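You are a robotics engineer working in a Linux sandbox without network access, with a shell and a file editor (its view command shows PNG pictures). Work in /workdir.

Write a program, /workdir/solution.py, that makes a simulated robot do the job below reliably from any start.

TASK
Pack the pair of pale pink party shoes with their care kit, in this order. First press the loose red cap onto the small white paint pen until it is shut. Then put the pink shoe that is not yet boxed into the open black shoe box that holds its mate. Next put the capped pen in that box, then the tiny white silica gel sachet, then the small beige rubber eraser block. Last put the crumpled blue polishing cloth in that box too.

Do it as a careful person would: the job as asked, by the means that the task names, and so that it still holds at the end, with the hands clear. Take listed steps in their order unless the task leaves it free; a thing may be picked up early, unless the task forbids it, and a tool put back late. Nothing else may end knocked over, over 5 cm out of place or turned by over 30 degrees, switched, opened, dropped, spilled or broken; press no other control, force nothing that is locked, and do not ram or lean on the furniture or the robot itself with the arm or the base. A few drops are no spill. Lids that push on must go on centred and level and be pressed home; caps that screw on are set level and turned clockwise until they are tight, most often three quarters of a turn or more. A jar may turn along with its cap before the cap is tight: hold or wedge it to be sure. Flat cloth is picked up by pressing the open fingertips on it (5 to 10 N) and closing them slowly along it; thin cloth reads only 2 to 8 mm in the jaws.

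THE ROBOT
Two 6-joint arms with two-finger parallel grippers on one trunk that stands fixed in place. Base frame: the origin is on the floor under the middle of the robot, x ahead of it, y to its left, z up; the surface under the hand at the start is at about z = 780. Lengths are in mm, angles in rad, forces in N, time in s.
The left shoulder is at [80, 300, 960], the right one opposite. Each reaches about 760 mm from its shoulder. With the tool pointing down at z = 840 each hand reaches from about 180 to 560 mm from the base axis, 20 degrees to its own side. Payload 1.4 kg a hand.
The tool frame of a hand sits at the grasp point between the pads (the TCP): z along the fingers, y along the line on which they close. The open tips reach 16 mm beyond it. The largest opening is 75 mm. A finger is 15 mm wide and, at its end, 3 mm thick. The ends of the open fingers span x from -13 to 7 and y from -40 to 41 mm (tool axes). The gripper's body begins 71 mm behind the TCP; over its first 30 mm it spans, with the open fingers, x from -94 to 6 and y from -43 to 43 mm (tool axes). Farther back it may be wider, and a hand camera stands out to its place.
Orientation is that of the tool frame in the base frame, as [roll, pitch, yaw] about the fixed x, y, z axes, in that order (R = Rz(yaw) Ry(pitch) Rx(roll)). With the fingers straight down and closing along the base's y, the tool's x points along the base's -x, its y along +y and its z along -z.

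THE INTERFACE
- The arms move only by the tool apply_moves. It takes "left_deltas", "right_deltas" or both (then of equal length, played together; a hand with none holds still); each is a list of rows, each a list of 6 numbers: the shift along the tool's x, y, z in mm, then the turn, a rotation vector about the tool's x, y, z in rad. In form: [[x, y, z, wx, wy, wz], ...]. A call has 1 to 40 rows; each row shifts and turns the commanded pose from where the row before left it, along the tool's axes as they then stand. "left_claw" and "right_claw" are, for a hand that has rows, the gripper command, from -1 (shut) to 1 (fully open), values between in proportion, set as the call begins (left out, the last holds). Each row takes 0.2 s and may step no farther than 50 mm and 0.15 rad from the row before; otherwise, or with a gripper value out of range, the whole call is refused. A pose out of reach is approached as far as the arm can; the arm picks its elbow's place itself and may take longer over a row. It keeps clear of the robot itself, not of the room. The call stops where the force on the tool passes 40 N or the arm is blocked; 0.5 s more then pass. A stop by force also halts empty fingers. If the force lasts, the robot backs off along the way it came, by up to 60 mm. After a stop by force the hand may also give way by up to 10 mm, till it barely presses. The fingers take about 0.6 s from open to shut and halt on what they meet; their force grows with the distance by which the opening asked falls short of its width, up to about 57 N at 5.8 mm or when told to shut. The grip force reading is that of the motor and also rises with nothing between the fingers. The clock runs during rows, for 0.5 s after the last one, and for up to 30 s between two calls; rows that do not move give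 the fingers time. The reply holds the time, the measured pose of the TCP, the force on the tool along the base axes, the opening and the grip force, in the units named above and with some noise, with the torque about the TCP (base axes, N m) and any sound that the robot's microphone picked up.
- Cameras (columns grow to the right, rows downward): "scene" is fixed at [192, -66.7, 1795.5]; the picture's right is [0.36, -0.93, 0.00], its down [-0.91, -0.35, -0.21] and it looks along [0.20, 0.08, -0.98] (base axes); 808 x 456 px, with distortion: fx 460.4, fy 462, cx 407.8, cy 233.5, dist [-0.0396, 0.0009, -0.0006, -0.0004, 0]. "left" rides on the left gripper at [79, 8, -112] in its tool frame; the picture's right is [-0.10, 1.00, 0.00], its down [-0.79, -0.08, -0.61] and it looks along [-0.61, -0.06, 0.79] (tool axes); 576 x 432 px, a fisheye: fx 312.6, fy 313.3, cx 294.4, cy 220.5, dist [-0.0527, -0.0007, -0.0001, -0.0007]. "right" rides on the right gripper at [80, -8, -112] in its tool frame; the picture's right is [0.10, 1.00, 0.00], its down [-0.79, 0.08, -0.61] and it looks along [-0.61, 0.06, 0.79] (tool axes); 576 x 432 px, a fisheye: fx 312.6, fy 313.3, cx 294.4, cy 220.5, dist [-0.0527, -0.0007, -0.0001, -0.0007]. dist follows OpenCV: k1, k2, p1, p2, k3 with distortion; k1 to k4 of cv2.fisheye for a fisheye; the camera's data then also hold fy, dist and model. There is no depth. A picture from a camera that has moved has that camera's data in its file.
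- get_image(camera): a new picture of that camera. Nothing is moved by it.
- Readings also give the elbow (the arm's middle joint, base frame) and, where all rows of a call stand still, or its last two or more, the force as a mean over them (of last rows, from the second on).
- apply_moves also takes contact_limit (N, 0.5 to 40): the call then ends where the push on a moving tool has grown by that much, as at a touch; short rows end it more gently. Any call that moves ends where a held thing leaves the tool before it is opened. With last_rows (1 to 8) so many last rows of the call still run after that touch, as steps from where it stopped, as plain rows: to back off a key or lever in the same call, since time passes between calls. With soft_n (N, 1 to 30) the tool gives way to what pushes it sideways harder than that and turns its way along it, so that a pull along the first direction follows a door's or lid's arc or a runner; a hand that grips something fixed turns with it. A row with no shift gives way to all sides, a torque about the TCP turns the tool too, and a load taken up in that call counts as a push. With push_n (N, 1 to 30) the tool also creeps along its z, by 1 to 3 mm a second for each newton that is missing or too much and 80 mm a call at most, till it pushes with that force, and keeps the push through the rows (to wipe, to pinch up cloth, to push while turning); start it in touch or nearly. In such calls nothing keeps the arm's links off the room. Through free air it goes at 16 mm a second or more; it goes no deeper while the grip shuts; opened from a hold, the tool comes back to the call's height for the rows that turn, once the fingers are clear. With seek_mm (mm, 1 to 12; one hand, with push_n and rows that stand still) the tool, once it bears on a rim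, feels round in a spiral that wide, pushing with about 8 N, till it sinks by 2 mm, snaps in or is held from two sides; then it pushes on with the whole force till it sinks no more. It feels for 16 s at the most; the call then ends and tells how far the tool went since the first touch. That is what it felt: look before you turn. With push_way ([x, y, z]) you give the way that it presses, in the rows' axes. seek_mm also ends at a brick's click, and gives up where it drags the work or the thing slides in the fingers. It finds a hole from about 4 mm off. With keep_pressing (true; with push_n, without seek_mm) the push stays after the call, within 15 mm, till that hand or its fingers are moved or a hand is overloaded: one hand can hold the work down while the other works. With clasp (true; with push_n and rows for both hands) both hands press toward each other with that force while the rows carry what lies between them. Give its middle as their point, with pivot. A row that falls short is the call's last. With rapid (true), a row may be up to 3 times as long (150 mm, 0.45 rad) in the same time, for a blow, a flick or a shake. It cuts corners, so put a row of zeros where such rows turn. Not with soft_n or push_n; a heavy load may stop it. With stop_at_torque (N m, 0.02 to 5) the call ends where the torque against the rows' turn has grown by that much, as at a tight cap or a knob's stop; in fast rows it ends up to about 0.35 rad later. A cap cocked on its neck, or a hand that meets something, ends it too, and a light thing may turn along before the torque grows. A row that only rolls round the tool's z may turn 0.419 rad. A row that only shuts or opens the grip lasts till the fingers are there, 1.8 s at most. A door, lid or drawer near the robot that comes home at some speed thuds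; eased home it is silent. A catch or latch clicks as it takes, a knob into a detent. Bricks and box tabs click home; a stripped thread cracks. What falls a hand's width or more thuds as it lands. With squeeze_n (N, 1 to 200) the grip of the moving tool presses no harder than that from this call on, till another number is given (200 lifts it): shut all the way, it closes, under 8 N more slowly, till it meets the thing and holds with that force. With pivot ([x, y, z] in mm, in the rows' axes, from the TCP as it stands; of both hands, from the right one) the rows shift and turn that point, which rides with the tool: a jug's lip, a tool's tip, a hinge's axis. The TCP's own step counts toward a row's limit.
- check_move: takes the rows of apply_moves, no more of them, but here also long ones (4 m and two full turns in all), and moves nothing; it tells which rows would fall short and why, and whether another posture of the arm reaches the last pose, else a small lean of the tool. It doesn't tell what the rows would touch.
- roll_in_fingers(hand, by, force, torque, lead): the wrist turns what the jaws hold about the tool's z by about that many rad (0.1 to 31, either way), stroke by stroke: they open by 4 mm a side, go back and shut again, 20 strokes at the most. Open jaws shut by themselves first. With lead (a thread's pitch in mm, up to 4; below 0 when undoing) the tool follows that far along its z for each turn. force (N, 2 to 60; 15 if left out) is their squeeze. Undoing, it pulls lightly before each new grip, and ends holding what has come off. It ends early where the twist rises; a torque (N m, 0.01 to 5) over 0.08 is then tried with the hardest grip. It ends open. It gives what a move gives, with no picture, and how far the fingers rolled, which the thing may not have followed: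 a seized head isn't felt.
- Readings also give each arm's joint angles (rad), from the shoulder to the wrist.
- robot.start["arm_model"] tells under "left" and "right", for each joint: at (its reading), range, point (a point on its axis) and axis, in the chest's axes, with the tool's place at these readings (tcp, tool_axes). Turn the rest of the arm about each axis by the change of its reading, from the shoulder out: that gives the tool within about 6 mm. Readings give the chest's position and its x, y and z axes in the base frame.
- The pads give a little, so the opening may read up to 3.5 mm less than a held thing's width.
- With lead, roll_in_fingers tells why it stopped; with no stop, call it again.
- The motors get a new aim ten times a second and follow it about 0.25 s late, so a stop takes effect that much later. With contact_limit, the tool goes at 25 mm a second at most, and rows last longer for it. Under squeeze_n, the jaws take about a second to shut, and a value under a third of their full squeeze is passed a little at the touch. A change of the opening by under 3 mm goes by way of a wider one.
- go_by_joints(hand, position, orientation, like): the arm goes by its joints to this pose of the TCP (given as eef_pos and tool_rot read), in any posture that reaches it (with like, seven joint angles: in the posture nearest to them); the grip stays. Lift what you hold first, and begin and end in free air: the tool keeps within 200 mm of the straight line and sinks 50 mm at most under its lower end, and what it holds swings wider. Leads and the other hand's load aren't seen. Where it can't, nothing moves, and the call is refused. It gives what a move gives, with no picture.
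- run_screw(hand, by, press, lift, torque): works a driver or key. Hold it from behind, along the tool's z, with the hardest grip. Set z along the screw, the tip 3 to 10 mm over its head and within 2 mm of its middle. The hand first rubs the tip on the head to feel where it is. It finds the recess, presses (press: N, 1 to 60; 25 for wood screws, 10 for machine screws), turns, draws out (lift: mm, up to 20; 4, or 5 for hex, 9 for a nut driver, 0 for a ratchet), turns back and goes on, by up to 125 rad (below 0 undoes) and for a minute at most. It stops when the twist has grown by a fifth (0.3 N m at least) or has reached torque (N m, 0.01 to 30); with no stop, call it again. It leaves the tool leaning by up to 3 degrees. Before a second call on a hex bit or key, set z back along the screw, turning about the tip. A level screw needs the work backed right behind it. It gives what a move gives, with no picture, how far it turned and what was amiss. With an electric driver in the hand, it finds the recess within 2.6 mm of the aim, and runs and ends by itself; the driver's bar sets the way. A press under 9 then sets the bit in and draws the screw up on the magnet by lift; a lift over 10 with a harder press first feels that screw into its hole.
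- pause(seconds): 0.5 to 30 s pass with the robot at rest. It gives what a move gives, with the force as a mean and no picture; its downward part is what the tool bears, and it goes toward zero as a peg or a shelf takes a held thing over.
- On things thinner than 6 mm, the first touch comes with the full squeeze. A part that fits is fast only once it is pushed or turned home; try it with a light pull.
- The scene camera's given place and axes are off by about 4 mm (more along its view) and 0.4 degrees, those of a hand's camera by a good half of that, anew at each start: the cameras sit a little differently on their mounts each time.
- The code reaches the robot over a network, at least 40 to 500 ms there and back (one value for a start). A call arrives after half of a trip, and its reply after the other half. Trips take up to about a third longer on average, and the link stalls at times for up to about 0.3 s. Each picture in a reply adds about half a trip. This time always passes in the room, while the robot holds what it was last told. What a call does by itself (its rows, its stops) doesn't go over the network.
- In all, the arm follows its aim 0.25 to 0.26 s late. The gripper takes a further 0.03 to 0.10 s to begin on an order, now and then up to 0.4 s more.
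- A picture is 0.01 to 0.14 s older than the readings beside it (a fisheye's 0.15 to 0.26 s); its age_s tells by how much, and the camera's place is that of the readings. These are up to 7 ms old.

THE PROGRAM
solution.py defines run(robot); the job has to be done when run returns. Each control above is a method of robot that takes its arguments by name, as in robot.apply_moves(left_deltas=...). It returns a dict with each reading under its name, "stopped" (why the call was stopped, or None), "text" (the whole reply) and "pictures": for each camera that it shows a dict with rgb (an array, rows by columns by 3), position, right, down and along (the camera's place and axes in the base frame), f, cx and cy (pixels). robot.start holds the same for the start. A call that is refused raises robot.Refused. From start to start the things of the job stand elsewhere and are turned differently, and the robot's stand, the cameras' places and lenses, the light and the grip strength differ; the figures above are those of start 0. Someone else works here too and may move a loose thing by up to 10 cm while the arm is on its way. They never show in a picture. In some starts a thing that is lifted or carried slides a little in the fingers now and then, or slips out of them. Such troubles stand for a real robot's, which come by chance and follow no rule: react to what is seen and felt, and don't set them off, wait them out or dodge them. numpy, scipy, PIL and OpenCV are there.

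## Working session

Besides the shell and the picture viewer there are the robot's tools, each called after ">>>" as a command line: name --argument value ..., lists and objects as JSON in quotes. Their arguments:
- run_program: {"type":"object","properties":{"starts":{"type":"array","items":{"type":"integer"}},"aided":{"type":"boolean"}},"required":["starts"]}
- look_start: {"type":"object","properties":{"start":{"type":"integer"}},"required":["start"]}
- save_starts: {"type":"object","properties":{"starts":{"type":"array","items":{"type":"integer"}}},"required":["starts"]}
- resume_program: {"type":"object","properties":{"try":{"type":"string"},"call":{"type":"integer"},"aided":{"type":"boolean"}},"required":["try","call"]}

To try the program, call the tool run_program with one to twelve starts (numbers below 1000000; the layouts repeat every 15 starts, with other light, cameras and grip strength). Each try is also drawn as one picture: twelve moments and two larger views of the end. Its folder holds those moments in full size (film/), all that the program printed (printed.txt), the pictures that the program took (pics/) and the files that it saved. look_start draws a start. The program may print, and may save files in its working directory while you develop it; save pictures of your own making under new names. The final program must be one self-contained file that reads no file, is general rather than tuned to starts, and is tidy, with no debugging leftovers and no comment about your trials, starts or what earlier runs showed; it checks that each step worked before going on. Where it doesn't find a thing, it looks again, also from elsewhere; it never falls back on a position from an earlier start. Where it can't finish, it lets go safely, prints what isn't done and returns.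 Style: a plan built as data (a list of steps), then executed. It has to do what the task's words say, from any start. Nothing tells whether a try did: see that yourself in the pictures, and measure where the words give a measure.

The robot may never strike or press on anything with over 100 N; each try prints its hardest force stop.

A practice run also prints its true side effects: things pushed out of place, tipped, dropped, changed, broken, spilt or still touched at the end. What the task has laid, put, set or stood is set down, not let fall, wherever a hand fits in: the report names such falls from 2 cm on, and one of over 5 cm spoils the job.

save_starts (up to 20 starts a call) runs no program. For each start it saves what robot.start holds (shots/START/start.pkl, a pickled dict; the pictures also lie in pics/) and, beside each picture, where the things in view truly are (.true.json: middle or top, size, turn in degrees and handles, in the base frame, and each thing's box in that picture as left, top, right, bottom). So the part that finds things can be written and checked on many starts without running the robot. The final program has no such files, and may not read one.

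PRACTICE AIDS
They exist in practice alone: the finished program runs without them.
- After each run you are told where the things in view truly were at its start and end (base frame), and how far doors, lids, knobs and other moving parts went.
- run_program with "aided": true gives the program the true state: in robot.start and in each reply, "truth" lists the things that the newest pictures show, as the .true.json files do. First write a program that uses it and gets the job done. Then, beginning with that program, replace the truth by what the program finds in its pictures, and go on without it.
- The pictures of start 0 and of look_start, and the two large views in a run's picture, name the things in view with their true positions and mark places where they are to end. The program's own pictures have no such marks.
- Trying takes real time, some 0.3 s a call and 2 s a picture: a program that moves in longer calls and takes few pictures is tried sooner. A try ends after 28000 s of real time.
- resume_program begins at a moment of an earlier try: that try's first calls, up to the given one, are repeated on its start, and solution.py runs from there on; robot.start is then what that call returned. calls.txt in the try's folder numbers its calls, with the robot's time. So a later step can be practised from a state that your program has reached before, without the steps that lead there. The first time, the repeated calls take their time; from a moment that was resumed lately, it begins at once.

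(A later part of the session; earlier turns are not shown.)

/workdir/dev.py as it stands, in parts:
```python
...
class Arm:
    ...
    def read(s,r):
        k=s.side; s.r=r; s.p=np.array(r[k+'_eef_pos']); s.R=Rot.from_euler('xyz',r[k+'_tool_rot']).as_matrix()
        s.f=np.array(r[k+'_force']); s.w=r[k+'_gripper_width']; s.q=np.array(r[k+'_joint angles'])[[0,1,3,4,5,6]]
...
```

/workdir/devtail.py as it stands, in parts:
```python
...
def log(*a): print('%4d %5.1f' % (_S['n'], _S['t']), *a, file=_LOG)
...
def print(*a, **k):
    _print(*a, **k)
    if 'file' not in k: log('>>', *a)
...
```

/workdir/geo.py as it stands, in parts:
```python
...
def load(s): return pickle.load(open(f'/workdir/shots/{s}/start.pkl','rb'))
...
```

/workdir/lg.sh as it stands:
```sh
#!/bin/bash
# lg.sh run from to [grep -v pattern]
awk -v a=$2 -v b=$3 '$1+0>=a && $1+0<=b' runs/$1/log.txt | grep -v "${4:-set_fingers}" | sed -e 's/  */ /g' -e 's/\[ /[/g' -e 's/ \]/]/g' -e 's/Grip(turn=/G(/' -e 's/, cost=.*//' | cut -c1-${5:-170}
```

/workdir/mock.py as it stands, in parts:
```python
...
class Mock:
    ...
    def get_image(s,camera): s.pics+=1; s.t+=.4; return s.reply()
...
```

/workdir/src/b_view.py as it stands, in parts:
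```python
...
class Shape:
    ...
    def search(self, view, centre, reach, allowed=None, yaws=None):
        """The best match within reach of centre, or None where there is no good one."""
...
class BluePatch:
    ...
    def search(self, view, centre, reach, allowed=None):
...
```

```bash
cd /workdir; ls runs | tail -30; ls runs/029_start54 runs/029_start54/film; grep -n "" runs/029_start54/printed.txt | sed -n 1,5p | cut -c1-200; cat sh.py
```

```text
023_start39
024_start39
025_start39
026_start39
027_start27
028_start27
029_start45
029_start46
029_start48
029_start49
029_start50
029_start51
029_start52
029_start53
029_start54
029_start55
029_start57
029_start69
030_start51
031_start51
032_start51
033_start51
034_start54
035_start51
036_start51
037_start51
038_start51
039_start51
040_start51
041_start51
runs/029_start54:
calls.txt
ck007.pkl
ck018.pkl
ck033.pkl
ck067.pkl
ck078.pkl
ck089.pkl
ck100.pkl
ck111.pkl
ck119.pkl
ck133.pkl
ck144.pkl
ck153.pkl
ck162.pkl
ck177.pkl
ck189.pkl
film
film.png
log.txt
pics
printed.txt
solution.py

runs/029_start54/film:
00_0s.png
01_23s.png
02_51s.png
03_76s.png
04_106s.png
05_133s.png
06_167s.png
07_206s.png
08_233s.png
09_277s.png
10_330s.png
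11_398s.png
1:Done: press the cap onto the pen
2:put the shoe into the box: the fingers met something above the shoe
3:put the shoe into the box: the fingers met something above the shoe
4:put the shoe into the box: the fingers met something above the shoe
5:put the shoe into the box: the fingers met something above the shoe
import sys,re,glob,os
import numpy as np
for d in sorted(sum((glob.glob('runs/%s_*'%r) for r in sys.argv[1:]),[])):
    try: L=open(d+'/log.txt').read().split('\n')
    except: continue
    i=[k for k,l in enumerate(L) if 'release shoe' in l]
    if not i: continue
    i=i[-1]
    def T(name,lines):
        return [np.array(re.search(r'\[([^\]]*)\]',l).group(1).split(),float) for l in lines if 'T %s '%name in l]
    b0=T('box',L[:i]); b1=T('box',L[i:]); 
    j=[k for k,l in enumerate(L) if k>i and 'survey' in l]; j=j[0] if j else len(L)
    s=T('shoe',L[:i])[-1]; s2=T('shoe',L[:j])[-1]; s3=T('shoe',L)[-1]; m=T('mate',L[:i])[-1]
    g=[l for l in L[:i] if 'choose_grip shoe' in l][-1]; turn=re.search(r'turn=(\d+)',g).group(1)
    mv=[l for l in L[:i] if ' move r' in l][-5:]; lag=[float(re.search(r'lag \[([^\]]*)\]',l).group(1).split()[2]) for l in mv]
    mt=[l for l in L[:i] if 'survey' in l][-1]; mate=re.search(r"\['\(([^)]*)\)",mt).group(1)
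    b=b0[0]; rel=lambda v:(v[:2]-b[:2]).astype(int).tolist()+[int(v[2]),int(v[3]),int(v[4])]
    print(d[5:],'g'+turn,'shoe',rel(s),'->',rel(s2),'->',rel(s3),'lagz',lag[-3:],'box moves',len(b0)-1,len(b1), (b1[-1]-b)[[0,1,3]].astype(int).tolist() if b1 else '', 'mate',mate[:-6])
```

```bash
cd /workdir; ./lg.sh 029_start54 67 120 "set_fingers" 190 | head -90; ls runs/029_start54/pics | head -60
```

```text
 67 132.6 survey (399 -6 -2d s1.02) ['(-1 -33 -7d s0.00)'] {'eraser': '(515 202 156d s0.85)', 'shoe': '(333 -148 179d s0.71)', 'cloth': '(660 -164 0d s1.00)', 'sachet': '(574 286 51d s0.80)'
 67 132.6 >> Done: press the cap onto the pen
 67 132.6 choose_grip shoe right cost 18 G(180, lean=28, width=(46, 69)
 68 139.2 travel r [285.3 -152. 945.1] lag [0.2 -1.4 0.1] [-0.2 0.6 0.2] w 74.7
 69 141.7 place r [284.6 -152. 943.2] lag [-0.5 -1.4 -1.8] [-0.4 0.3 0.] w 74.7
 70 141.7 confirm (333 -148 179d s0.71) -> (344 -141 179d s0.59)
 71 143.9 move r [415.4 -145.9 948.2] lag [-0.9 -0.4 3.2] [-0.2 -0.5 0.1] w 74.7
 72 147.5 place r [430.4 -144.3 854.6] lag [14.1 1.2 14.6] [0.3 -3.7 -0.2] w 74.7
 72 147.5 >> put the shoe into the box: the fingers met something above the shoe
 75 152.9 T shoe [336 -154 834 85 0] 
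 75 152.9 move r [416. -148.9 936.8] lag [-0.3 -3.4 -8.2] [-1.1 0.7 -0.1] w 74.7
 76 156.8 travel r [278.7 -399.6 1008.] lag [-1.3 0.4 -2.] [-0.2 0.8 -0.3] w 74.7
 77 157.9 move l [282. 401.5 1007.] lag [2. 1.5 -3.] [-0.3 -0.1 -0.2] w 32.9
 78 157.9 survey (399 -6 -2d s1.01) ['(-1 -33 -7d s0.00)'] {'eraser': '(515 202 156d s0.85)', 'shoe': '(325 -149 176d s0.71)', 'cloth': '(660 -164 0d s1.00)', 'sachet': '(574 286 51d s0.80)'
 78 157.9 choose_grip shoe right cost 4 G(180, lean=28, width=(46, 69)
 79 164.1 travel r [277.2 -150.5 943.7] lag [0.3 -2. -1.3] [-0.1 0.7 0.1] w 74.7
 80 166.6 place r [276.8 -149.3 943.9] lag [-0.1 -0.8 -1.1] [-0.4 0.3 -0.] w 74.7
 81 166.6 confirm (325 -149 176d s0.71) -> (332 -143 177d s0.58)
 82 168.8 move r [404.8 -151.1 945.9] lag [0.6 -1.1 0.9] [0. -0.3 -0.3] w 74.7
 83 172.3 place r [420.8 -148.4 855.6] lag [16.6 1.6 15.6] [0.2 -4.3 -0.2] w 74.7
 83 172.3 >> put the shoe into the box: the fingers met something above the shoe
 86 177.7 T shoe [329 -154 834 82 0] 
 86 177.7 move r [403.6 -153.2 937.1] lag [-0.6 -3.2 -7.9] [-0.8 0.7 -0.2] w 74.7
 87 181.5 travel r [280.6 -401.1 1006.9] lag [0.6 -1.1 -3.1] [-0.3 0.9 -0.1] w 74.7
 88 182.6 move l [280. 400.3 1007.3] lag [-0. 0.3 -2.7] [-0.4 0.3 -0.3] w 45.1
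 89 182.6 survey (399 -6 -2d s1.01) ['(-1 -33 -7d s0.00)'] {'eraser': '(515 202 156d s0.86)', 'shoe': '(317 -148 174d s0.74)', 'cloth': '(660 -164 0d s1.00)', 'sachet': '(574 286 51d s0.80)'
 89 182.6 choose_grip shoe right cost 4 G(180, lean=28, width=(46, 69)
 90 188.8 travel r [269.7 -146.3 944.7] lag [0.9 -0.5 -0.3] [-0.1 0.7 -0.1] w 74.7
 91 191.3 place r [268.6 -147.6 943.4] lag [-0.2 -1.8 -1.6] [-0.2 0.3 0.2] w 74.7
 92 191.3 confirm (317 -148 174d s0.74) -> (324 -143 174d s0.60)
 93 193.5 move r [395.6 -155. 945.4] lag [0. -0.9 0.4] [-0.1 -0.1 -0.1] w 74.7
 94 197.0 place r [413. -154. 855.8] lag [17.4 0.1 15.8] [-0.2 -4.2 -0.4] w 74.7
 94 197.0 >> put the shoe into the box: the fingers met something above the shoe
 97 202.4 T shoe [322 -155 834 78 0] 
 97 202.4 move r [397. -157.6 937.8] lag [1.4 -3.5 -7.2] [-0.9 0.6 -0.1] w 74.7
 98 206.2 travel r [280.7 -401.7 1003.8] lag [0.7 -1.7 -6.2] [-0.3 1.1 0.] w 74.7
 99 207.3 move l [279.6 400.5 1007.8] lag [-0.4 0.5 -2.2] [-0.6 0.4 -0.3] w 57.0
 100 207.3 survey (399 -6 -2d s1.01) ['(-1 -33 -7d s0.00)'] {'eraser': '(515 202 157d s0.85)', 'shoe': '(310 -149 170d s0.72)', 'cloth': '(660 -164 0d s1.00)', 'sachet': '(574 286 51d s0.80)
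 100 207.3 choose_grip shoe right cost 0 G(180, lean=28, width=(46, 69)
 101 214.2 travel r [263.7 -144.7 945.1] lag [1.5 -1. 0.1] [-0.1 0.6 0.2] w 74.7
 102 216.7 place r [263.7 -144.2 944.8] lag [1.5 -0.5 -0.2] [-0.1 -0.1 0.2] w 74.7
 103 216.7 confirm (310 -149 170d s0.72) -> (316 -144 171d s0.57)
 104 218.9 move r [385.5 -160.6 944.3] lag [-1.3 -1.7 -0.7] [-0.4 0.1 -0.1] w 74.7
 105 222.4 T shoe [329 -185 839 78 15] 
 105 222.4 place r [394.4 -175.6 852.3] lag [7.6 -16.7 12.3] [-4.7 -2.3 -1.3] w 75.1
 105 222.4 >> put the shoe into the box: the fingers met something above the shoe
 108 227.8 T shoe [330 -169 834 78 0] 
 108 227.8 move r [386.9 -162.5 940.4] lag [0.1 -3.6 -4.6] [-0.9 0.7 -0.2] w 74.7
 109 231.6 travel r [281.6 -400.8 1006.] lag [1.6 -0.8 -4.] [-0.2 0.9 -0.1] w 74.7
 110 232.7 move l [279.6 400.1 1008.4] lag [-0.4 0.1 -1.6] [-0.7 0.2 0.] w 68.8
 111 232.7 survey (399 -6 -2d s1.01) ['(-1 -33 -7d s0.00)'] {'eraser': '(515 202 156d s0.85)', 'shoe': '(319 -163 170d s0.75)', 'cloth': '(660 -164 0d s1.00)', 'sachet': '(574 286 51d s0.80)
 111 232.7 choose_grip shoe right cost 0 G(180, lean=28, width=(46, 69)
 112 239.0 travel r [272.5 -158.7 944.5] lag [1.5 -1.1 -0.5] [-0.1 0.9 -0.2] w 74.7
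 113 241.4 place r [272. -158.6 944.6] lag [1. -1. -0.4] [-0.2 0. -0.1] w 74.7
 114 241.4 confirm (319 -163 170d s0.75) -> (324 -159 170d s0.59)
 115 243.6 move r [394.9 -176. 943.1] lag [0.8 -1.8 -1.9] [-0.1 -0.1 -0.1] w 74.7
 116 247.1 T shoe [331 -168 834 81 0] 
 116 247.1 place r [394.4 -175.6 838.9] lag [0.3 -1.4 -1.1] [-0.4 0.1 -0.1] w 74.7
 117 249.3 T shoe [331 -165 836 80 4] 
 119 252.1 T shoe [327 -167 863 81 5] 
 119 252.1 move r [390.6 -177.5 864.7] lag [-3.5 -3.3 -10.3] [-0.8 1.6 -0.1] w 57.7
 120 254.9 T shoe [288 -170 1020 92 27] 
 120 254.9 travel r [342.1 -169.3 983.8] lag [3.6 -0.7 -1.2] [-0.5 -0.9 -0.2] w 57.7
000_left.json
000_left.png
000_right.json
000_right.png
000_scene.json
000_scene.png
008_scene.json
008_scene.png
011_right.json
011_right.png
015_right.json
015_right.png
017_right.json
017_right.png
027_left.json
027_left.png
030_left.json
030_left.png
033_left.json
033_left.png
049_left.json
049_left.png
050_right.json
050_right.png
053_left.json
053_left.png
054_right.json
054_right.png
056_left.json
056_left.png
057_right.json
057_right.png
060_left.json
060_left.png
061_right.json
061_right.png
063_left.json
063_left.png
064_right.json
064_right.png
067_left.json
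067_left.png
068_right.json
068_right.png
085_scene.json
085_scene.png
089_right.json
089_right.png
098_scene.json
098_scene.png
102_right.json
102_right.png
111_scene.json
111_scene.png
114_right.json
114_right.png
124_scene.json
124_scene.png
127_right.json
127_right.png
```

```bash
cd /workdir; cat > solution.py <<'EOF'
def run(robot):
    robot.get_image(camera="right"); robot.get_image(camera="scene"); robot.get_image(camera="left")
EOF
sed -n 66,74p runs/029_start54/calls.txt | cut -c1-200; cat src/d_arm.py; grep -n "def hand_points" -A28 src/*.py; grep -n "def finger_corners" -A12 src/*.py
```

```text
66 132.6 s apply_moves
67 132.8 s get_image
68 139.2 s apply_moves
69 141.7 s apply_moves
70 141.8 s get_image
71 143.9 s apply_moves
72 147.5 s apply_moves
73 149.0 s apply_moves
74 150.4 s apply_moves

# ---------------------------------------------------------------- the arms

def finger_corners(opening, sign):
    """The corners of one finger's sections (z, rear x, thickness), in the tool frame."""
    sections = ((TIP, -9, 3), (-14, -24, 8), (-35, -42, 18), (-50, -57, 25), (-59, -76, 26), (-65, -95, 26))
    return np.array([(x, sign * (opening / 2 + y), z)
                     for z, rear, thickness in sections for x in (rear, 6) for y in (0, thickness)])


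def hand_parts(opening):
    """The convex pieces of a hand that its own camera sees."""
    fronts = [finger_corners(opening, sign).clip([-50, -99, -99]) for sign in (1, -1)]
    return fronts + [block((-60, 12), np.linspace(-1, 1, 5) * max(opening / 2 + 27, 46), (-66, -150))]


@cache
def hand_points(opening):
    """Points close together on the underside of a hand with its camera, in the tool frame."""
    parts = [block(np.linspace(-94, 6, 9), np.linspace(-43, 43, 8), (-71,)),
             block((-88, -44, 0), (-38, 0, 38), (-105, -150, -190)),
             block(np.linspace(45, 102, 5), np.linspace(-25, 25, 5), (-94, -132))]
    for sign in (1, -1):
        corners = finger_corners(opening, sign)
        edges = np.vstack(np.linspace(corners[:-4], corners[4:], 4))
        parts += [edges, (edges[1::4] + edges[3::4]) / 2]
    return np.vstack(parts)


class Chain:
    """The kinematics of one arm's six moving joints."""

    JOINTS = [0, 1, 3, 4, 5, 6]
    STIFFNESS = np.array([80.0, 80, 80, 10, 10, 10])  # N m per rad

    def __init__(self, start, side):
        model = start["arm_model"][side]
        chest, origin = np.array(start["chest axes"]).T, np.array(start["chest position"])
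        self.rest = np.array(model["at"])[self.JOINTS]
        self.low, self.high = np.array(model["range"])[self.JOINTS].T
        self.low[2] = max(self.low[2], 0.3)  # the elbow stays up, short of the stretched arm
        self.points = np.array(model["point"])[self.JOINTS] @ chest.T + origin
        self.axes = np.array([unit(chest @ axis) for axis in np.array(model["axis"])[self.JOINTS]])
        self.tool = Frame(chest @ model["tcp"] + origin,
                          Rotation.from_matrix(chest @ np.array(model["tool_axes"]).T).as_matrix())

    def links(self, angles):
        """The tool's frame, and the point and axis of each joint."""
        rotation, shift, points, axes = np.eye(3), np.zeros(3), [], []
        for point, axis, change in zip(self.points, self.axes, angles - self.rest):
            points.append(rotation @ point + shift)
            axes.append(rotation @ axis)
            step = turn(axes[-1] * change)
            rotation, shift = step @ rotation, step @ (shift - points[-1]) + points[-1]
        return Frame(shift, rotation) @ self.tool, np.array(points), np.array(axes)

    def frame(self, angles):
        return self.links(angles)[0]

    def solve(self, goal):
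        """The joint angles for a frame of the tool, or None where it is out of reach."""
        angles = self.rest
        last = np.inf
        for round_ in range(30):
            tool, points, axes = self.links(angles)
            swing = cv2.Rodrigues(goal.rotation @ tool.rotation.T)[0].ravel()
            error = np.r_[goal.position - tool.position, 200 * swing]
            size = np.linalg.norm(error)
            if size < 0.05:
                return angles
            if round_ > 5 and size > 0.97 * last:
                break
            last = size
            jacobian = np.vstack([np.cross(axes, tool.position - points).T, 200 * axes.T])
            step = np.linalg.solve(jacobian.T @ jacobian + 25 * np.eye(6), jacobian.T @ error)
            angles = np.clip(angles + step * min(1, 0.6 / abs(step).max()), self.low, self.high)
        return None

    def reaches(self, goal, margin=0.08):
        """Whether the tool gets there with the joints that far from their limits."""
        angles = self.solve(goal)
        if angles is None or angles[3] > 1.0 + 0.45 * angles[2]:  # the straighter the arm, the less its wrist bends
            return False
        return np.minimum(angles - self.low, self.high - angles).min() >= margin

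    def pushing(self, angles, force, point):
        """The frame to command so that the soft joints, staying at these angles, exert the force."""
        _, points, axes = self.links(angles)
        return self.frame(angles + np.cross(axes, point - points) @ force / 1000 / self.STIFFNESS)
src/d_arm.py:18:def hand_points(opening):
src/d_arm.py-19-    """Points close together on the underside of a hand with its camera, in the tool frame."""
src/d_arm.py-20-    parts = [block(np.linspace(-94, 6, 9), np.linspace(-43, 43, 8), (-71,)),
src/d_arm.py-21-             block((-88, -44, 0), (-38, 0, 38), (-105, -150, -190)),
src/d_arm.py-22-             block(np.linspace(45, 102, 5), np.linspace(-25, 25, 5), (-94, -132))]
src/d_arm.py-23-    for sign in (1, -1):
src/d_arm.py-24-        corners = finger_corners(opening, sign)
src/d_arm.py-25-        edges = np.vstack(np.linspace(corners[:-4], corners[4:], 4))
src/d_arm.py-26-        parts += [edges, (edges[1::4] + edges[3::4]) / 2]
src/d_arm.py-27-    return np.vstack(parts)
src/d_arm.py-28-
src/d_arm.py-29-
src/d_arm.py-30-class Chain:
src/d_arm.py-31-    """The kinematics of one arm's six moving joints."""
src/d_arm.py-32-
src/d_arm.py-33-    JOINTS = [0, 1, 3, 4, 5, 6]
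src/d_arm.py-34-    STIFFNESS = np.array([80.0, 80, 80, 10, 10, 10])  # N m per rad
src/d_arm.py-35-
src/d_arm.py-36-    def __init__(self, start, side):
src/d_arm.py-37-        model = start["arm_model"][side]
src/d_arm.py-38-        chest, origin = np.array(start["chest axes"]).T, np.array(start["chest position"])
src/d_arm.py-39-        self.rest = np.array(model["at"])[self.JOINTS]
src/d_arm.py-40-        self.low, self.high = np.array(model["range"])[self.JOINTS].T
src/d_arm.py-41-        self.low[2] = max(self.low[2], 0.3)  # the elbow stays up, short of the stretched arm
src/d_arm.py-42-        self.points = np.array(model["point"])[self.JOINTS] @ chest.T + origin
src/d_arm.py-43-        self.axes = np.array([unit(chest @ axis) for axis in np.array(model["axis"])[self.JOINTS]])
src/d_arm.py-44-        self.tool = Frame(chest @ model["tcp"] + origin,
src/d_arm.py-45-                          Rotation.from_matrix(chest @ np.array(model["tool_axes"]).T).as_matrix())
src/d_arm.py-46-
src/d_arm.py:4:def finger_corners(opening, sign):
src/d_arm.py-5-    """The corners of one finger's sections (z, rear x, thickness), in the tool frame."""
src/d_arm.py-6-    sections = ((TIP, -9, 3), (-14, -24, 8), (-35, -42, 18), (-50, -57, 25), (-59, -76, 26), (-65, -95, 26))
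src/d_arm.py-7-    return np.array([(x, sign * (opening / 2 + y), z)
src/d_arm.py-8-                     for z, rear, thickness in sections for x in (rear, 6) for y in (0, thickness)])
src/d_arm.py-9-
src/d_arm.py-10-
src/d_arm.py-11-def hand_parts(opening):
src/d_arm.py-12-    """The convex pieces of a hand that its own camera sees."""
src/d_arm.py-13-    fronts = [finger_corners(opening, sign).clip([-50, -99, -99]) for sign in (1, -1)]
src/d_arm.py-14-    return fronts + [block((-60, 12), np.linspace(-1, 1, 5) * max(opening / 2 + 27, 46), (-66, -150))]
src/d_arm.py-15-
src/d_arm.py-16-
```

>>> resume_program --try "029_start54" --call 72 --aided true

```text
start 54: the program ran to its end; ended at 148 s after 3 calls; force stops 0; side effects: shoe right chain is still touched; picture: runs/042_start54/film.png
truly, at the start (base frame, mm): paint pen middle [345.0, 188.0, 786.0], turned -88.0 degrees; right party shoe middle [344.0, -153.0, 834.0], turned 88.0 degrees; open shoe box top [411.0, -7.0, 783.0], turned -92.0 degrees; silica gel sachet middle [585.0, 283.0, 781.0], turned -39.0 degrees; crepe eraser middle [525.0, 199.0, 788.0], turned -23.0 degrees; polishing cloth middle [700.0, -157.0, 788.0], its own corners [[702.0, -78.0, 803.0], [617.0, -189.0, 781.0], [664.0, -202.0, 791.0], [763.0, -151.0, 799.0]], 94% lying open; shoe brush middle [372.0, -328.0, 796.0], turned 20.0 degrees; worn insole middle [398.0, -363.0, 790.0], its own corners [[316.0, -345.0, 793.0], [298.0, -389.0, 790.0], [489.0, -353.0, 791.0], [494.0, -335.0, 786.0]], 100% lying open; pink right shoe ankle chain middle [388.0, -185.0, 827.0], turned to 0.0 degrees (shut -70.0, open 70.0); short end of the ankle strap middle [445.0, -168.0, 866.0]; suede brush middle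 [464.0, -386.0, 790.0], turned 16.0 degrees; foam half insole middle [503.0, -246.0, 784.0], its own corners [[454.0, -213.0, 784.0], [434.0, -250.0, 784.0], [555.0, -281.0, 784.0], [569.0, -243.0, 784.0]], 100% lying open; ankle strap middle [412.0, -133.0, 841.0]; pen cap middle [310.0, 171.0, 796.0], turned -90.0 degrees; hollow toe form middle [291.0, -151.0, 801.0], turned 88.0 degrees; shoe box lid middle [382.0, -514.0, 850.0], turned -95.0 degrees
truly, at the end (base frame, mm): paint pen middle [350.0, 174.0, 787.0], turned 99.0 degrees; right party shoe middle [344.0, -153.0, 834.0], turned 88.0 degrees; open shoe box top [411.0, -7.0, 783.0], turned -92.0 degrees; silica gel sachet middle [585.0, 283.0, 781.0], turned -39.0 degrees; crepe eraser middle [525.0, 199.0, 788.0], turned -23.0 degrees; polishing cloth middle [700.0, -157.0, 788.0], its own corners [[702.0, -78.0, 803.0], [617.0, -189.0, 781.0], [664.0, -202.0, 791.0], [763.0, -151.0, 799.0]], 94% lying open; short end of the ankle strap middle [444.0, -171.0, 865.0]; ankle strap middle [413.0, -134.0, 841.0]; pink right shoe ankle chain middle [388.0, -186.0, 827.0], turned to 7.4 degrees (shut -70.0, open 70.0); hollow toe form middle [457.0, -51.0, 806.0], turned -97.0 degrees; tissue plug middle [435.0, -48.0, 799.0]; pink left shoe ankle chain middle [355.0, -69.0, 831.0], turned to 0.0 degrees (shut -70.0, open 70.0); left party shoe middle [403.0, -45.0, 838.0], turned -97.0 degrees; foam half insole middle [503.0, -246.0, 784.0], its own corners [[454.0, -213.0, 784.0], [434.0, -250.0, 784.0], [555.0, -281.0, 784.0], [569.0, -243.0, 784.0]], 100% lying open; ankle strap middle [336.0, -59.0, 847.0]; shoe box middle [411.0, -7.0, 822.0], turned -92.0 degrees
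truly, parts that move: pink right shoe ankle chain turns from -70 (shut) to 70 (open) degrees: 0 at the start, 0 to 7.4 on the way, 7.4 at the end; pink left shoe ankle chain turns from -70 (shut) to 70 (open) degrees: 0 at the start, 0 to 0 on the way, 0 at the end
```

View /workdir/runs/042_start54/film.png

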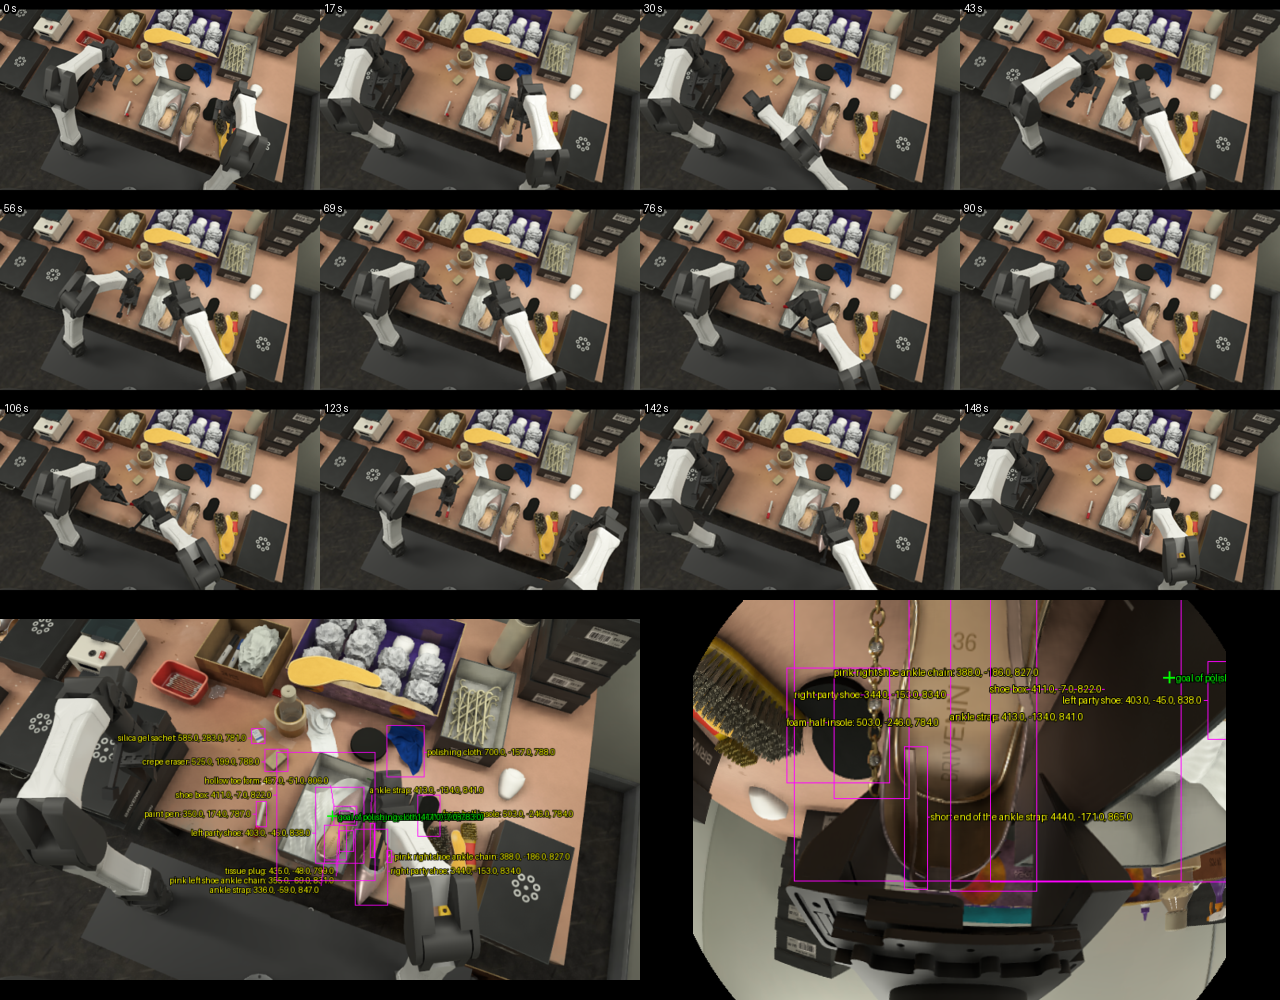

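```bash
cd /workdir; ls runs/042_start54/pics runs/042_start54/film
```

```text
runs/042_start54/film:
00_0s.png
01_17s.png
02_30s.png
03_43s.png
04_56s.png
05_69s.png
06_76s.png
07_90s.png
08_106s.png
09_123s.png
10_142s.png
11_148s.png

runs/042_start54/pics:
093_right.json
093_right.png
094_scene.json
094_scene.png
095_left.json
095_left.png
```

```bash
cd /workdir; python3 -c "
from PIL import Image
a=Image.open('runs/042_start54/pics/093_right.png').resize((1152,864),Image.LANCZOS); a.save('view/a.png')"; cat runs/042_start54/pics/093_right.json | cut -c1-700
```

```text
{"position": [312.2, -143.6, 901.5], "right": [-0.0288, 0.9996, 0.0044], "down": [0.2999, 0.0045, 0.954], "along": [0.9535, 0.0287, -0.2999], "f": 312.6, "cx": 294.4, "cy": 220.5, "fy": 313.3, "dist": [-0.0527, -0.0007, -0.0001, -0.0007], "model": "fisheye", "age_s": 0.185}
```

View /workdir/view/a.png

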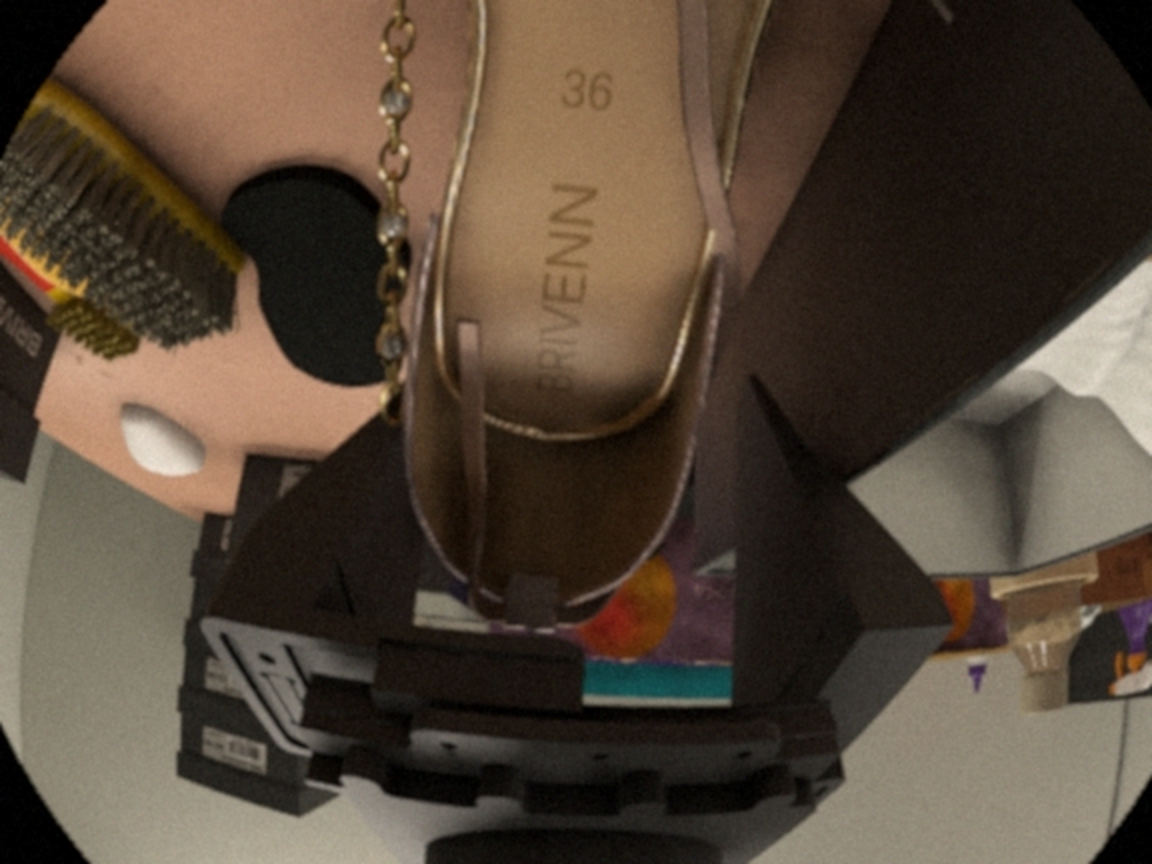

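```bash
cd /workdir; ls shots | tr '\n' ' '; python3 - <<'EOF'
import json,glob,numpy as np
np.set_printoptions(precision=1,suppress=True)
for s in range(15):
    fs=glob.glob(f'shots/{s}/pics/*scene.true.json')+glob.glob(f'shots/{s}/*scene.true.json')
    d=json.load(open(fs[0]))
    L=d if isinstance(d,list) else d.get('things',d)
    sh=[t for t in L if t['name']=='right party shoe'][0]
    if s==0: print([t for t in L if 'chain' in t['name']][:1], sh)
    c=np.array(sh['centre']); y=np.radians(sh['yaw']+90)
    R=np.array([[np.cos(y),-np.sin(y),0],[np.sin(y),np.cos(y),0],[0,0,1]])
    out=[]
    for t in L:
        if t['name'] in('pink right shoe ankle chain','ankle strap','short end of the ankle strap'):
            p=(np.array(t['centre'])-[c[0],c[1],780])@R
            if np.linalg.norm(p[:2])<125 and abs(p[1])<60: out.append((t['name'][-11:],p, t.get('size')))
    print(s,c,sh['yaw'],out)
EOF
```

```text
0 1 10 11 12 13 14 15 16 17 18 19 2 20 21 22 23 24 25 26 27 28 29 3 30 31 32 33 34 35 36 37 38 39 4 40 41 42 43 44 45 46 47 48 49 5 50 51 52 53 54 55 56 57 58 59 6 7 8 9 [{'name': 'pink right shoe ankle chain', 'centre': [387.0, -215.0, 827.0], 'moves': 'turns', 'axis': [-0.82, -0.09, -0.57], 'pivot': [423.0, -211.0, 859.0], 'now': 0.0, 'shut_open': [-70.0, 70.0], 'box': [495, 252, 510, 291]}] {'name': 'right party shoe', 'centre': [340.0, -188.0, 834.0], 'size': [76.0, 247.0, 108.0], 'yaw': 95.0, 'tilt': 0, 'foot_top_z': [780.0, 888.0], 'box': [458, 225, 511, 345]}
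0 [ 340. -188.  834.] 95.0 [('ankle chain', array([-44.5,  31. ,  47. ]), None), ('ankle strap', array([-100.5,    9.8,   85. ]), None), ('ankle strap', array([-66.1, -21.3,  61. ]), None)]
1 [ 365. -221.  834.] -103.0 [('ankle strap', array([-66.9, -21.6,  61. ]), None), ('ankle chain', array([-45. ,  30.7,  47. ]), None), ('ankle strap', array([-100.4,   12.7,   86. ]), None)]
2 [ 415. -221.  834.] -103.0 [('ankle strap', array([-66.9, -21.6,  61. ]), None), ('ankle chain', array([-45. ,  30.7,  47. ]), None), ('ankle strap', array([-100.4,   12.7,   86. ]), None)]
3 [ 340. -239.  834.] 89.0 [('ankle strap', array([-100.2,   12.3,   86. ]), None), ('ankle chain', array([-44.6,  31.2,  47. ]), None), ('ankle strap', array([-66.6, -22.2,  61. ]), None)]
4 [ 379. -220.  834.] -98.0 [('ankle chain', array([-45.6,  29.9,  47. ]), None), ('ankle strap', array([-97.6, -23.8,  43. ]), None), ('ankle strap', array([-100.7,   12.1,   86. ]), None)]
5 [ 350. -193.  834.] 92.0 [('ankle chain', array([-44. ,  30.6,  47. ]), None), ('ankle strap', array([-99.6,  12.5,  85. ]), None), ('ankle strap', array([-66.8, -21.7,  61. ]), None)]
6 [ 399. -249.  836.] 88.0 [('ankle chain', array([-46.1,  30.4,  51. ]), None), ('ankle strap', array([-100.4,   10.5,   91. ]), None), ('ankle strap', array([-101.4,  -19.6,   47. ]), None)]
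7 [ 369. -230.  834.] 82.0 [('ankle chain', array([-45.6,  29.9,  47. ]), None), ('ankle strap', array([-100.7,   12.1,   85. ]), None), ('ankle strap', array([-68.2, -24.7,  60. ]), None)]
8 [ 398. -223.  834.] 99.0 [('ankle chain', array([-44.6,  31.4,  47. ]), None), ('ankle strap', array([-100.1,   13.8,   86. ]), None), ('ankle strap', array([-67.1, -20.8,  61. ]), None)]
9 [ 344. -153.  834.] 88.0 [('ankle chain', array([-45.1,  30.4,  47. ]), None), ('ankle strap', array([-101.5,   11.5,   86. ]), None), ('ankle strap', array([-67.3, -22.4,  61. ]), None)]
10 [ 407. -213.  834.] -84.0 [('ankle strap', array([-66.7, -22.2,  61. ]), None), ('ankle strap', array([-99.3,  11.4,  86. ]), None), ('ankle chain', array([-45. ,  30.9,  47. ]), None)]
11 [ 355. -232.  834.] 89.0 [('ankle chain', array([-44.5,  30.2,  47. ]), None), ('ankle strap', array([-100.2,   11.3,   86. ]), None), ('ankle strap', array([-66.6, -22.2,  61. ]), None)]
12 [ 365. -221.  834.] -103.0 [('ankle strap', array([-66.9, -21.6,  61. ]), None), ('ankle chain', array([-45. ,  30.7,  47. ]), None), ('ankle strap', array([-100.4,   12.7,   86. ]), None)]
13 [ 351. -222.  834.] -92.0 [('ankle strap', array([-68.3, -21.4,  61. ]), None), ('ankle chain', array([-45.1,  31.4,  47. ]), None), ('ankle strap', array([-101.5,   13.5,   85. ]), None)]
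14 [ 365. -221.  834.] -103.0 [('ankle strap', array([-66.9, -21.6,  61. ]), None), ('ankle chain', array([-45. ,  30.7,  47. ]), None), ('ankle strap', array([-100.4,   12.7,   86. ]), None)]
```

```bash
cd /workdir; cat > gr.py <<'EOF'
import sys,re,glob
import numpy as np
np.set_printoptions(precision=1,suppress=True)
for d in sorted(sum((glob.glob('runs/%s_*'%r) for r in sys.argv[1:]),[])):
    try: L=open(d+'/log.txt').read().split('\n')
    except: continue
    i=[k for k,l in enumerate(L) if 'choose_grip shoe' in l]
    if not i: continue
    i=i[0]; turn=re.search(r'turn=(\d+)',L[i]).group(1)
    vec=lambda l:np.array(re.search(r'\[([^\]]*)\]',l).group(1).split(),float)
    s0=[vec(l) for l in L[:i] if 'T shoe' in l][-1]
    j=[k for k,l in enumerate(L) if k>i and 'set_fingers' in l][1]
    s1=[vec(l) for l in L[:j] if 'T shoe' in l][-1]
    pl=[l for l in L[i:j] if ' place ' in l][-1]
    cf=[l for l in L[i:j] if ' confirm ' in l][-1].split('->')[1]
    def heel(s):
        y=np.radians(s[3]+90); return s[:2]-72*np.array([np.cos(y),np.sin(y)])
    y=np.radians(s0[3]+90); dd=heel(s1)-heel(s0)
    n=int(d.split('start')[1])
    print(d[5:],'L%d'%(n%15),'g'+turn,'heel moved along %.0f side %.0f'%(dd@[np.cos(y),np.sin(y)],dd@[-np.sin(y),np.cos(y)]),'dyaw',s1[3]-s0[3],'yaw err %.0f'%((float(re.search(r'(-?\d+)d',cf).group(1))-s0[3]-90+180)%360-180),'lag',re.search(r'lag (\[[^\]]*\])',pl).group(1),'w',L[j].split()[-1])
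EOF
python3 gr.py 021 022 029 | sort -k3,3 -k2,2; grep -n "^SHOE\b\|^SHOE =" -B2 -A12 src/b_view.py src/c_edges.py
```

```text
021_start31 L1 g0 heel moved along 0 side 0 dyaw 0.0 yaw err 1 lag [-0.5 -0.5 -1. ] w 56.9
029_start46 L1 g0 heel moved along -1 side 4 dyaw 0.0 yaw err 1 lag [ 1.3  0.5 -0.6] w 57.0
021_start25 L10 g0 heel moved along -1 side 3 dyaw 0.0 yaw err 2 lag [-0.9  0.7 -1.7] w 56.3
022_start40 L10 g0 heel moved along 0 side 1 dyaw 0.0 yaw err 2 lag [-2.9  1.   1. ] w 56.9
029_start55 L10 g0 heel moved along -2 side -3 dyaw 4.0 yaw err 2 lag [-0.3 -0.  -0.7] w 55.6
022_start42 L12 g0 heel moved along -2 side 3 dyaw 3.0 yaw err 2 lag [-1.5 -0.2  0.1] w 56.1
029_start57 L12 g0 heel moved along -2 side 0 dyaw 5.0 yaw err 2 lag [-2.6 -0.6 -2.3] w 55.6
021_start28 L13 g0 heel moved along -1 side 4 dyaw -1.0 yaw err 1 lag [ 0.3 -0.3  1.3] w 56.9
022_start43 L13 g0 heel moved along -2 side 3 dyaw 2.0 yaw err 1 lag [-1.2 -0.6 -1. ] w 56.1
021_start29 L14 g0 heel moved along -3 side -1 dyaw 3.0 yaw err 2 lag [-1.8 -0.2  0.4] w 56.0
022_start44 L14 g0 heel moved along -0 side 2 dyaw 0.0 yaw err 1 lag [-1.6 -0.5  1.3] w 57.3
021_start32 L2 g0 heel moved along -1 side 2 dyaw 0.0 yaw err 2 lag [-0.9 -0.2 -0.7] w 56.6
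022_start47 L2 g0 heel moved along -2 side 0 dyaw 5.0 yaw err 2 lag [-0.4 -1.2  0.2] w 56.0
022_start34 L4 g0 heel moved along -2 side -0 dyaw 3.0 yaw err 2 lag [-0.6  0.3  1.6] w 55.3
029_start49 L4 g0 heel moved along -4 side 1 dyaw 5.0 yaw err 4 lag [-0.3  1.9 -0.4] w 55.4
021_start30 L0 g180 heel moved along 2 side 2 dyaw -3.0 yaw err 2 lag [-2.3 -0.4 -1.2] w 57.6
029_start45 L0 g180 heel moved along 1 side -2 dyaw -1.0 yaw err 1 lag [-1.1  0.9 -1.6] w 58.2
021_start26 L11 g180 heel moved along 1 side 1 dyaw -2.0 yaw err 1 lag [-0.8  0.3 -0.7] w 58.2
022_start41 L11 g180 heel moved along 0 side 0 dyaw -1.0 yaw err 0 lag [1.  1.5 2.4] w 59.0
022_start33 L3 g180 heel moved along 2 side -0 dyaw -3.0 yaw err 1 lag [ 0.4  1.3 -0.8] w 57.7
029_start48 L3 g180 heel moved along 2 side 1 dyaw -3.0 yaw err 1 lag [-0.2 -0.3  0.4] w 58.0
022_start35 L5 g180 heel moved along 2 side 1 dyaw -3.0 yaw err 1 lag [0.  0.7 0.4] w 57.2
029_start50 L5 g180 heel moved along 1 side -3 dyaw 0.0 yaw err 1 lag [0.2 0.5 1.1] w 57.5
021_start36 L6 g180 heel moved along -1 side -3 dyaw 0.0 yaw err 1 lag [ 0.8 -0.8  1.7] w 56.7
029_start51 L6 g180 heel moved along 0 side 0 dyaw 0.0 yaw err 1 lag [0.3 0.2 1.5] w 56.8
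021_start22 L7 g180 heel moved along 2 side 1 dyaw -4.0 yaw err -2 lag [-0.2  1.  -0.4] w 57.4
022_start37 L7 g180 heel moved along 0 side 1 dyaw -2.0 yaw err -1 lag [-2.8 -1.8 -0.7] w 57.9
029_start52 L7 g180 heel moved along 1 side 1 dyaw -3.0 yaw err 0 lag [-2.2 -0.6 -0.7] w 57.4
021_start23 L8 g180 heel moved along 1 side -0 dyaw -3.0 yaw err 1 lag [-0.9  0.8 -0.1] w 57.6
022_start38 L8 g180 heel moved along 1 side -4 dyaw -1.0 yaw err 2 lag [-0.1  1.2 -0.2] w 58.0
029_start53 L8 g180 heel moved along 1 side -2 dyaw -1.0 yaw err 1 lag [-0.1  0.9 -0.3] w 58.8
021_start24 L9 g180 heel moved along 0 side -4 dyaw 1.0 yaw err 3 lag [ 0.6 -1.3  0.6] w 57.0
029_start54 L9 g180 heel moved along 0 side 0 dyaw 0.0 yaw err 1 lag [14.1  1.2 14.6] w 74.7
029_start69 L9 g180 heel moved along 0 side 0 dyaw 0.0 yaw err 2 lag [13.1  2.5 14.9] w 75.1
src/b_view.py-313-ERASER = Shape([("khaki", 1, band(oblong(56, 40, 12), 3)), ("khaki", -0.9, band(oblong(56, 40, 12), 3, 0, 9))],
src/b_view.py-314-               height=12, step=3, yaws_degrees=HALF_ROUND, good=0.5)
src/b_view.py:315:SHOE = Shape([("tan", 0.65, band(INSOLE, 4)), ("tan", -0.6, ahead_of(-85, band(INSOLE, 4, 0, 12))),
src/b_view.py-316-              ("pink", 0.35, band(VAMP, 4)), ("pink", -0.3, ahead_of(50, band(VAMP, 4, 2, 14))),
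src/b_view.py-317-              ("tan", -0.3, band(VAMP, 8))],
src/b_view.py-318-             height=35, step=5, yaws_degrees=ALL_ROUND, good=0.35)
src/b_view.py-319-BOXED_SHOE = Shape([("tan", 0.75, band(INSOLE, 4)), ("tan", -0.6, ahead_of(-85, band(INSOLE, 4, 0, 12))),
src/b_view.py-320-                    ("tan", -0.4, band(VAMP, 6)), ("grey", -0.25, band(VAMP, 6)),
src/b_view.py-321-                    ("grey", 0.25, ahead_of(50, band(VAMP, 4, 2, 14)))],
src/b_view.py-322-                   height=35, step=5, yaws_degrees=ALL_ROUND, good=0.3)
src/b_view.py-323-CLOTH = BluePatch()
src/b_view.py-324-BOX = Shape([("grey", 1, band(RIM, 4, -12, 0)), ("grey", -0.8, band(RIM, 4, 0, 12)), ("grey", 0.3, band(RIM, 16))],
src/b_view.py-325-            height=BOX_RIM - TABLE, step=5, yaws_degrees=np.arange(-40, 41, 4), good=0.6)
src/b_view.py-326-
```

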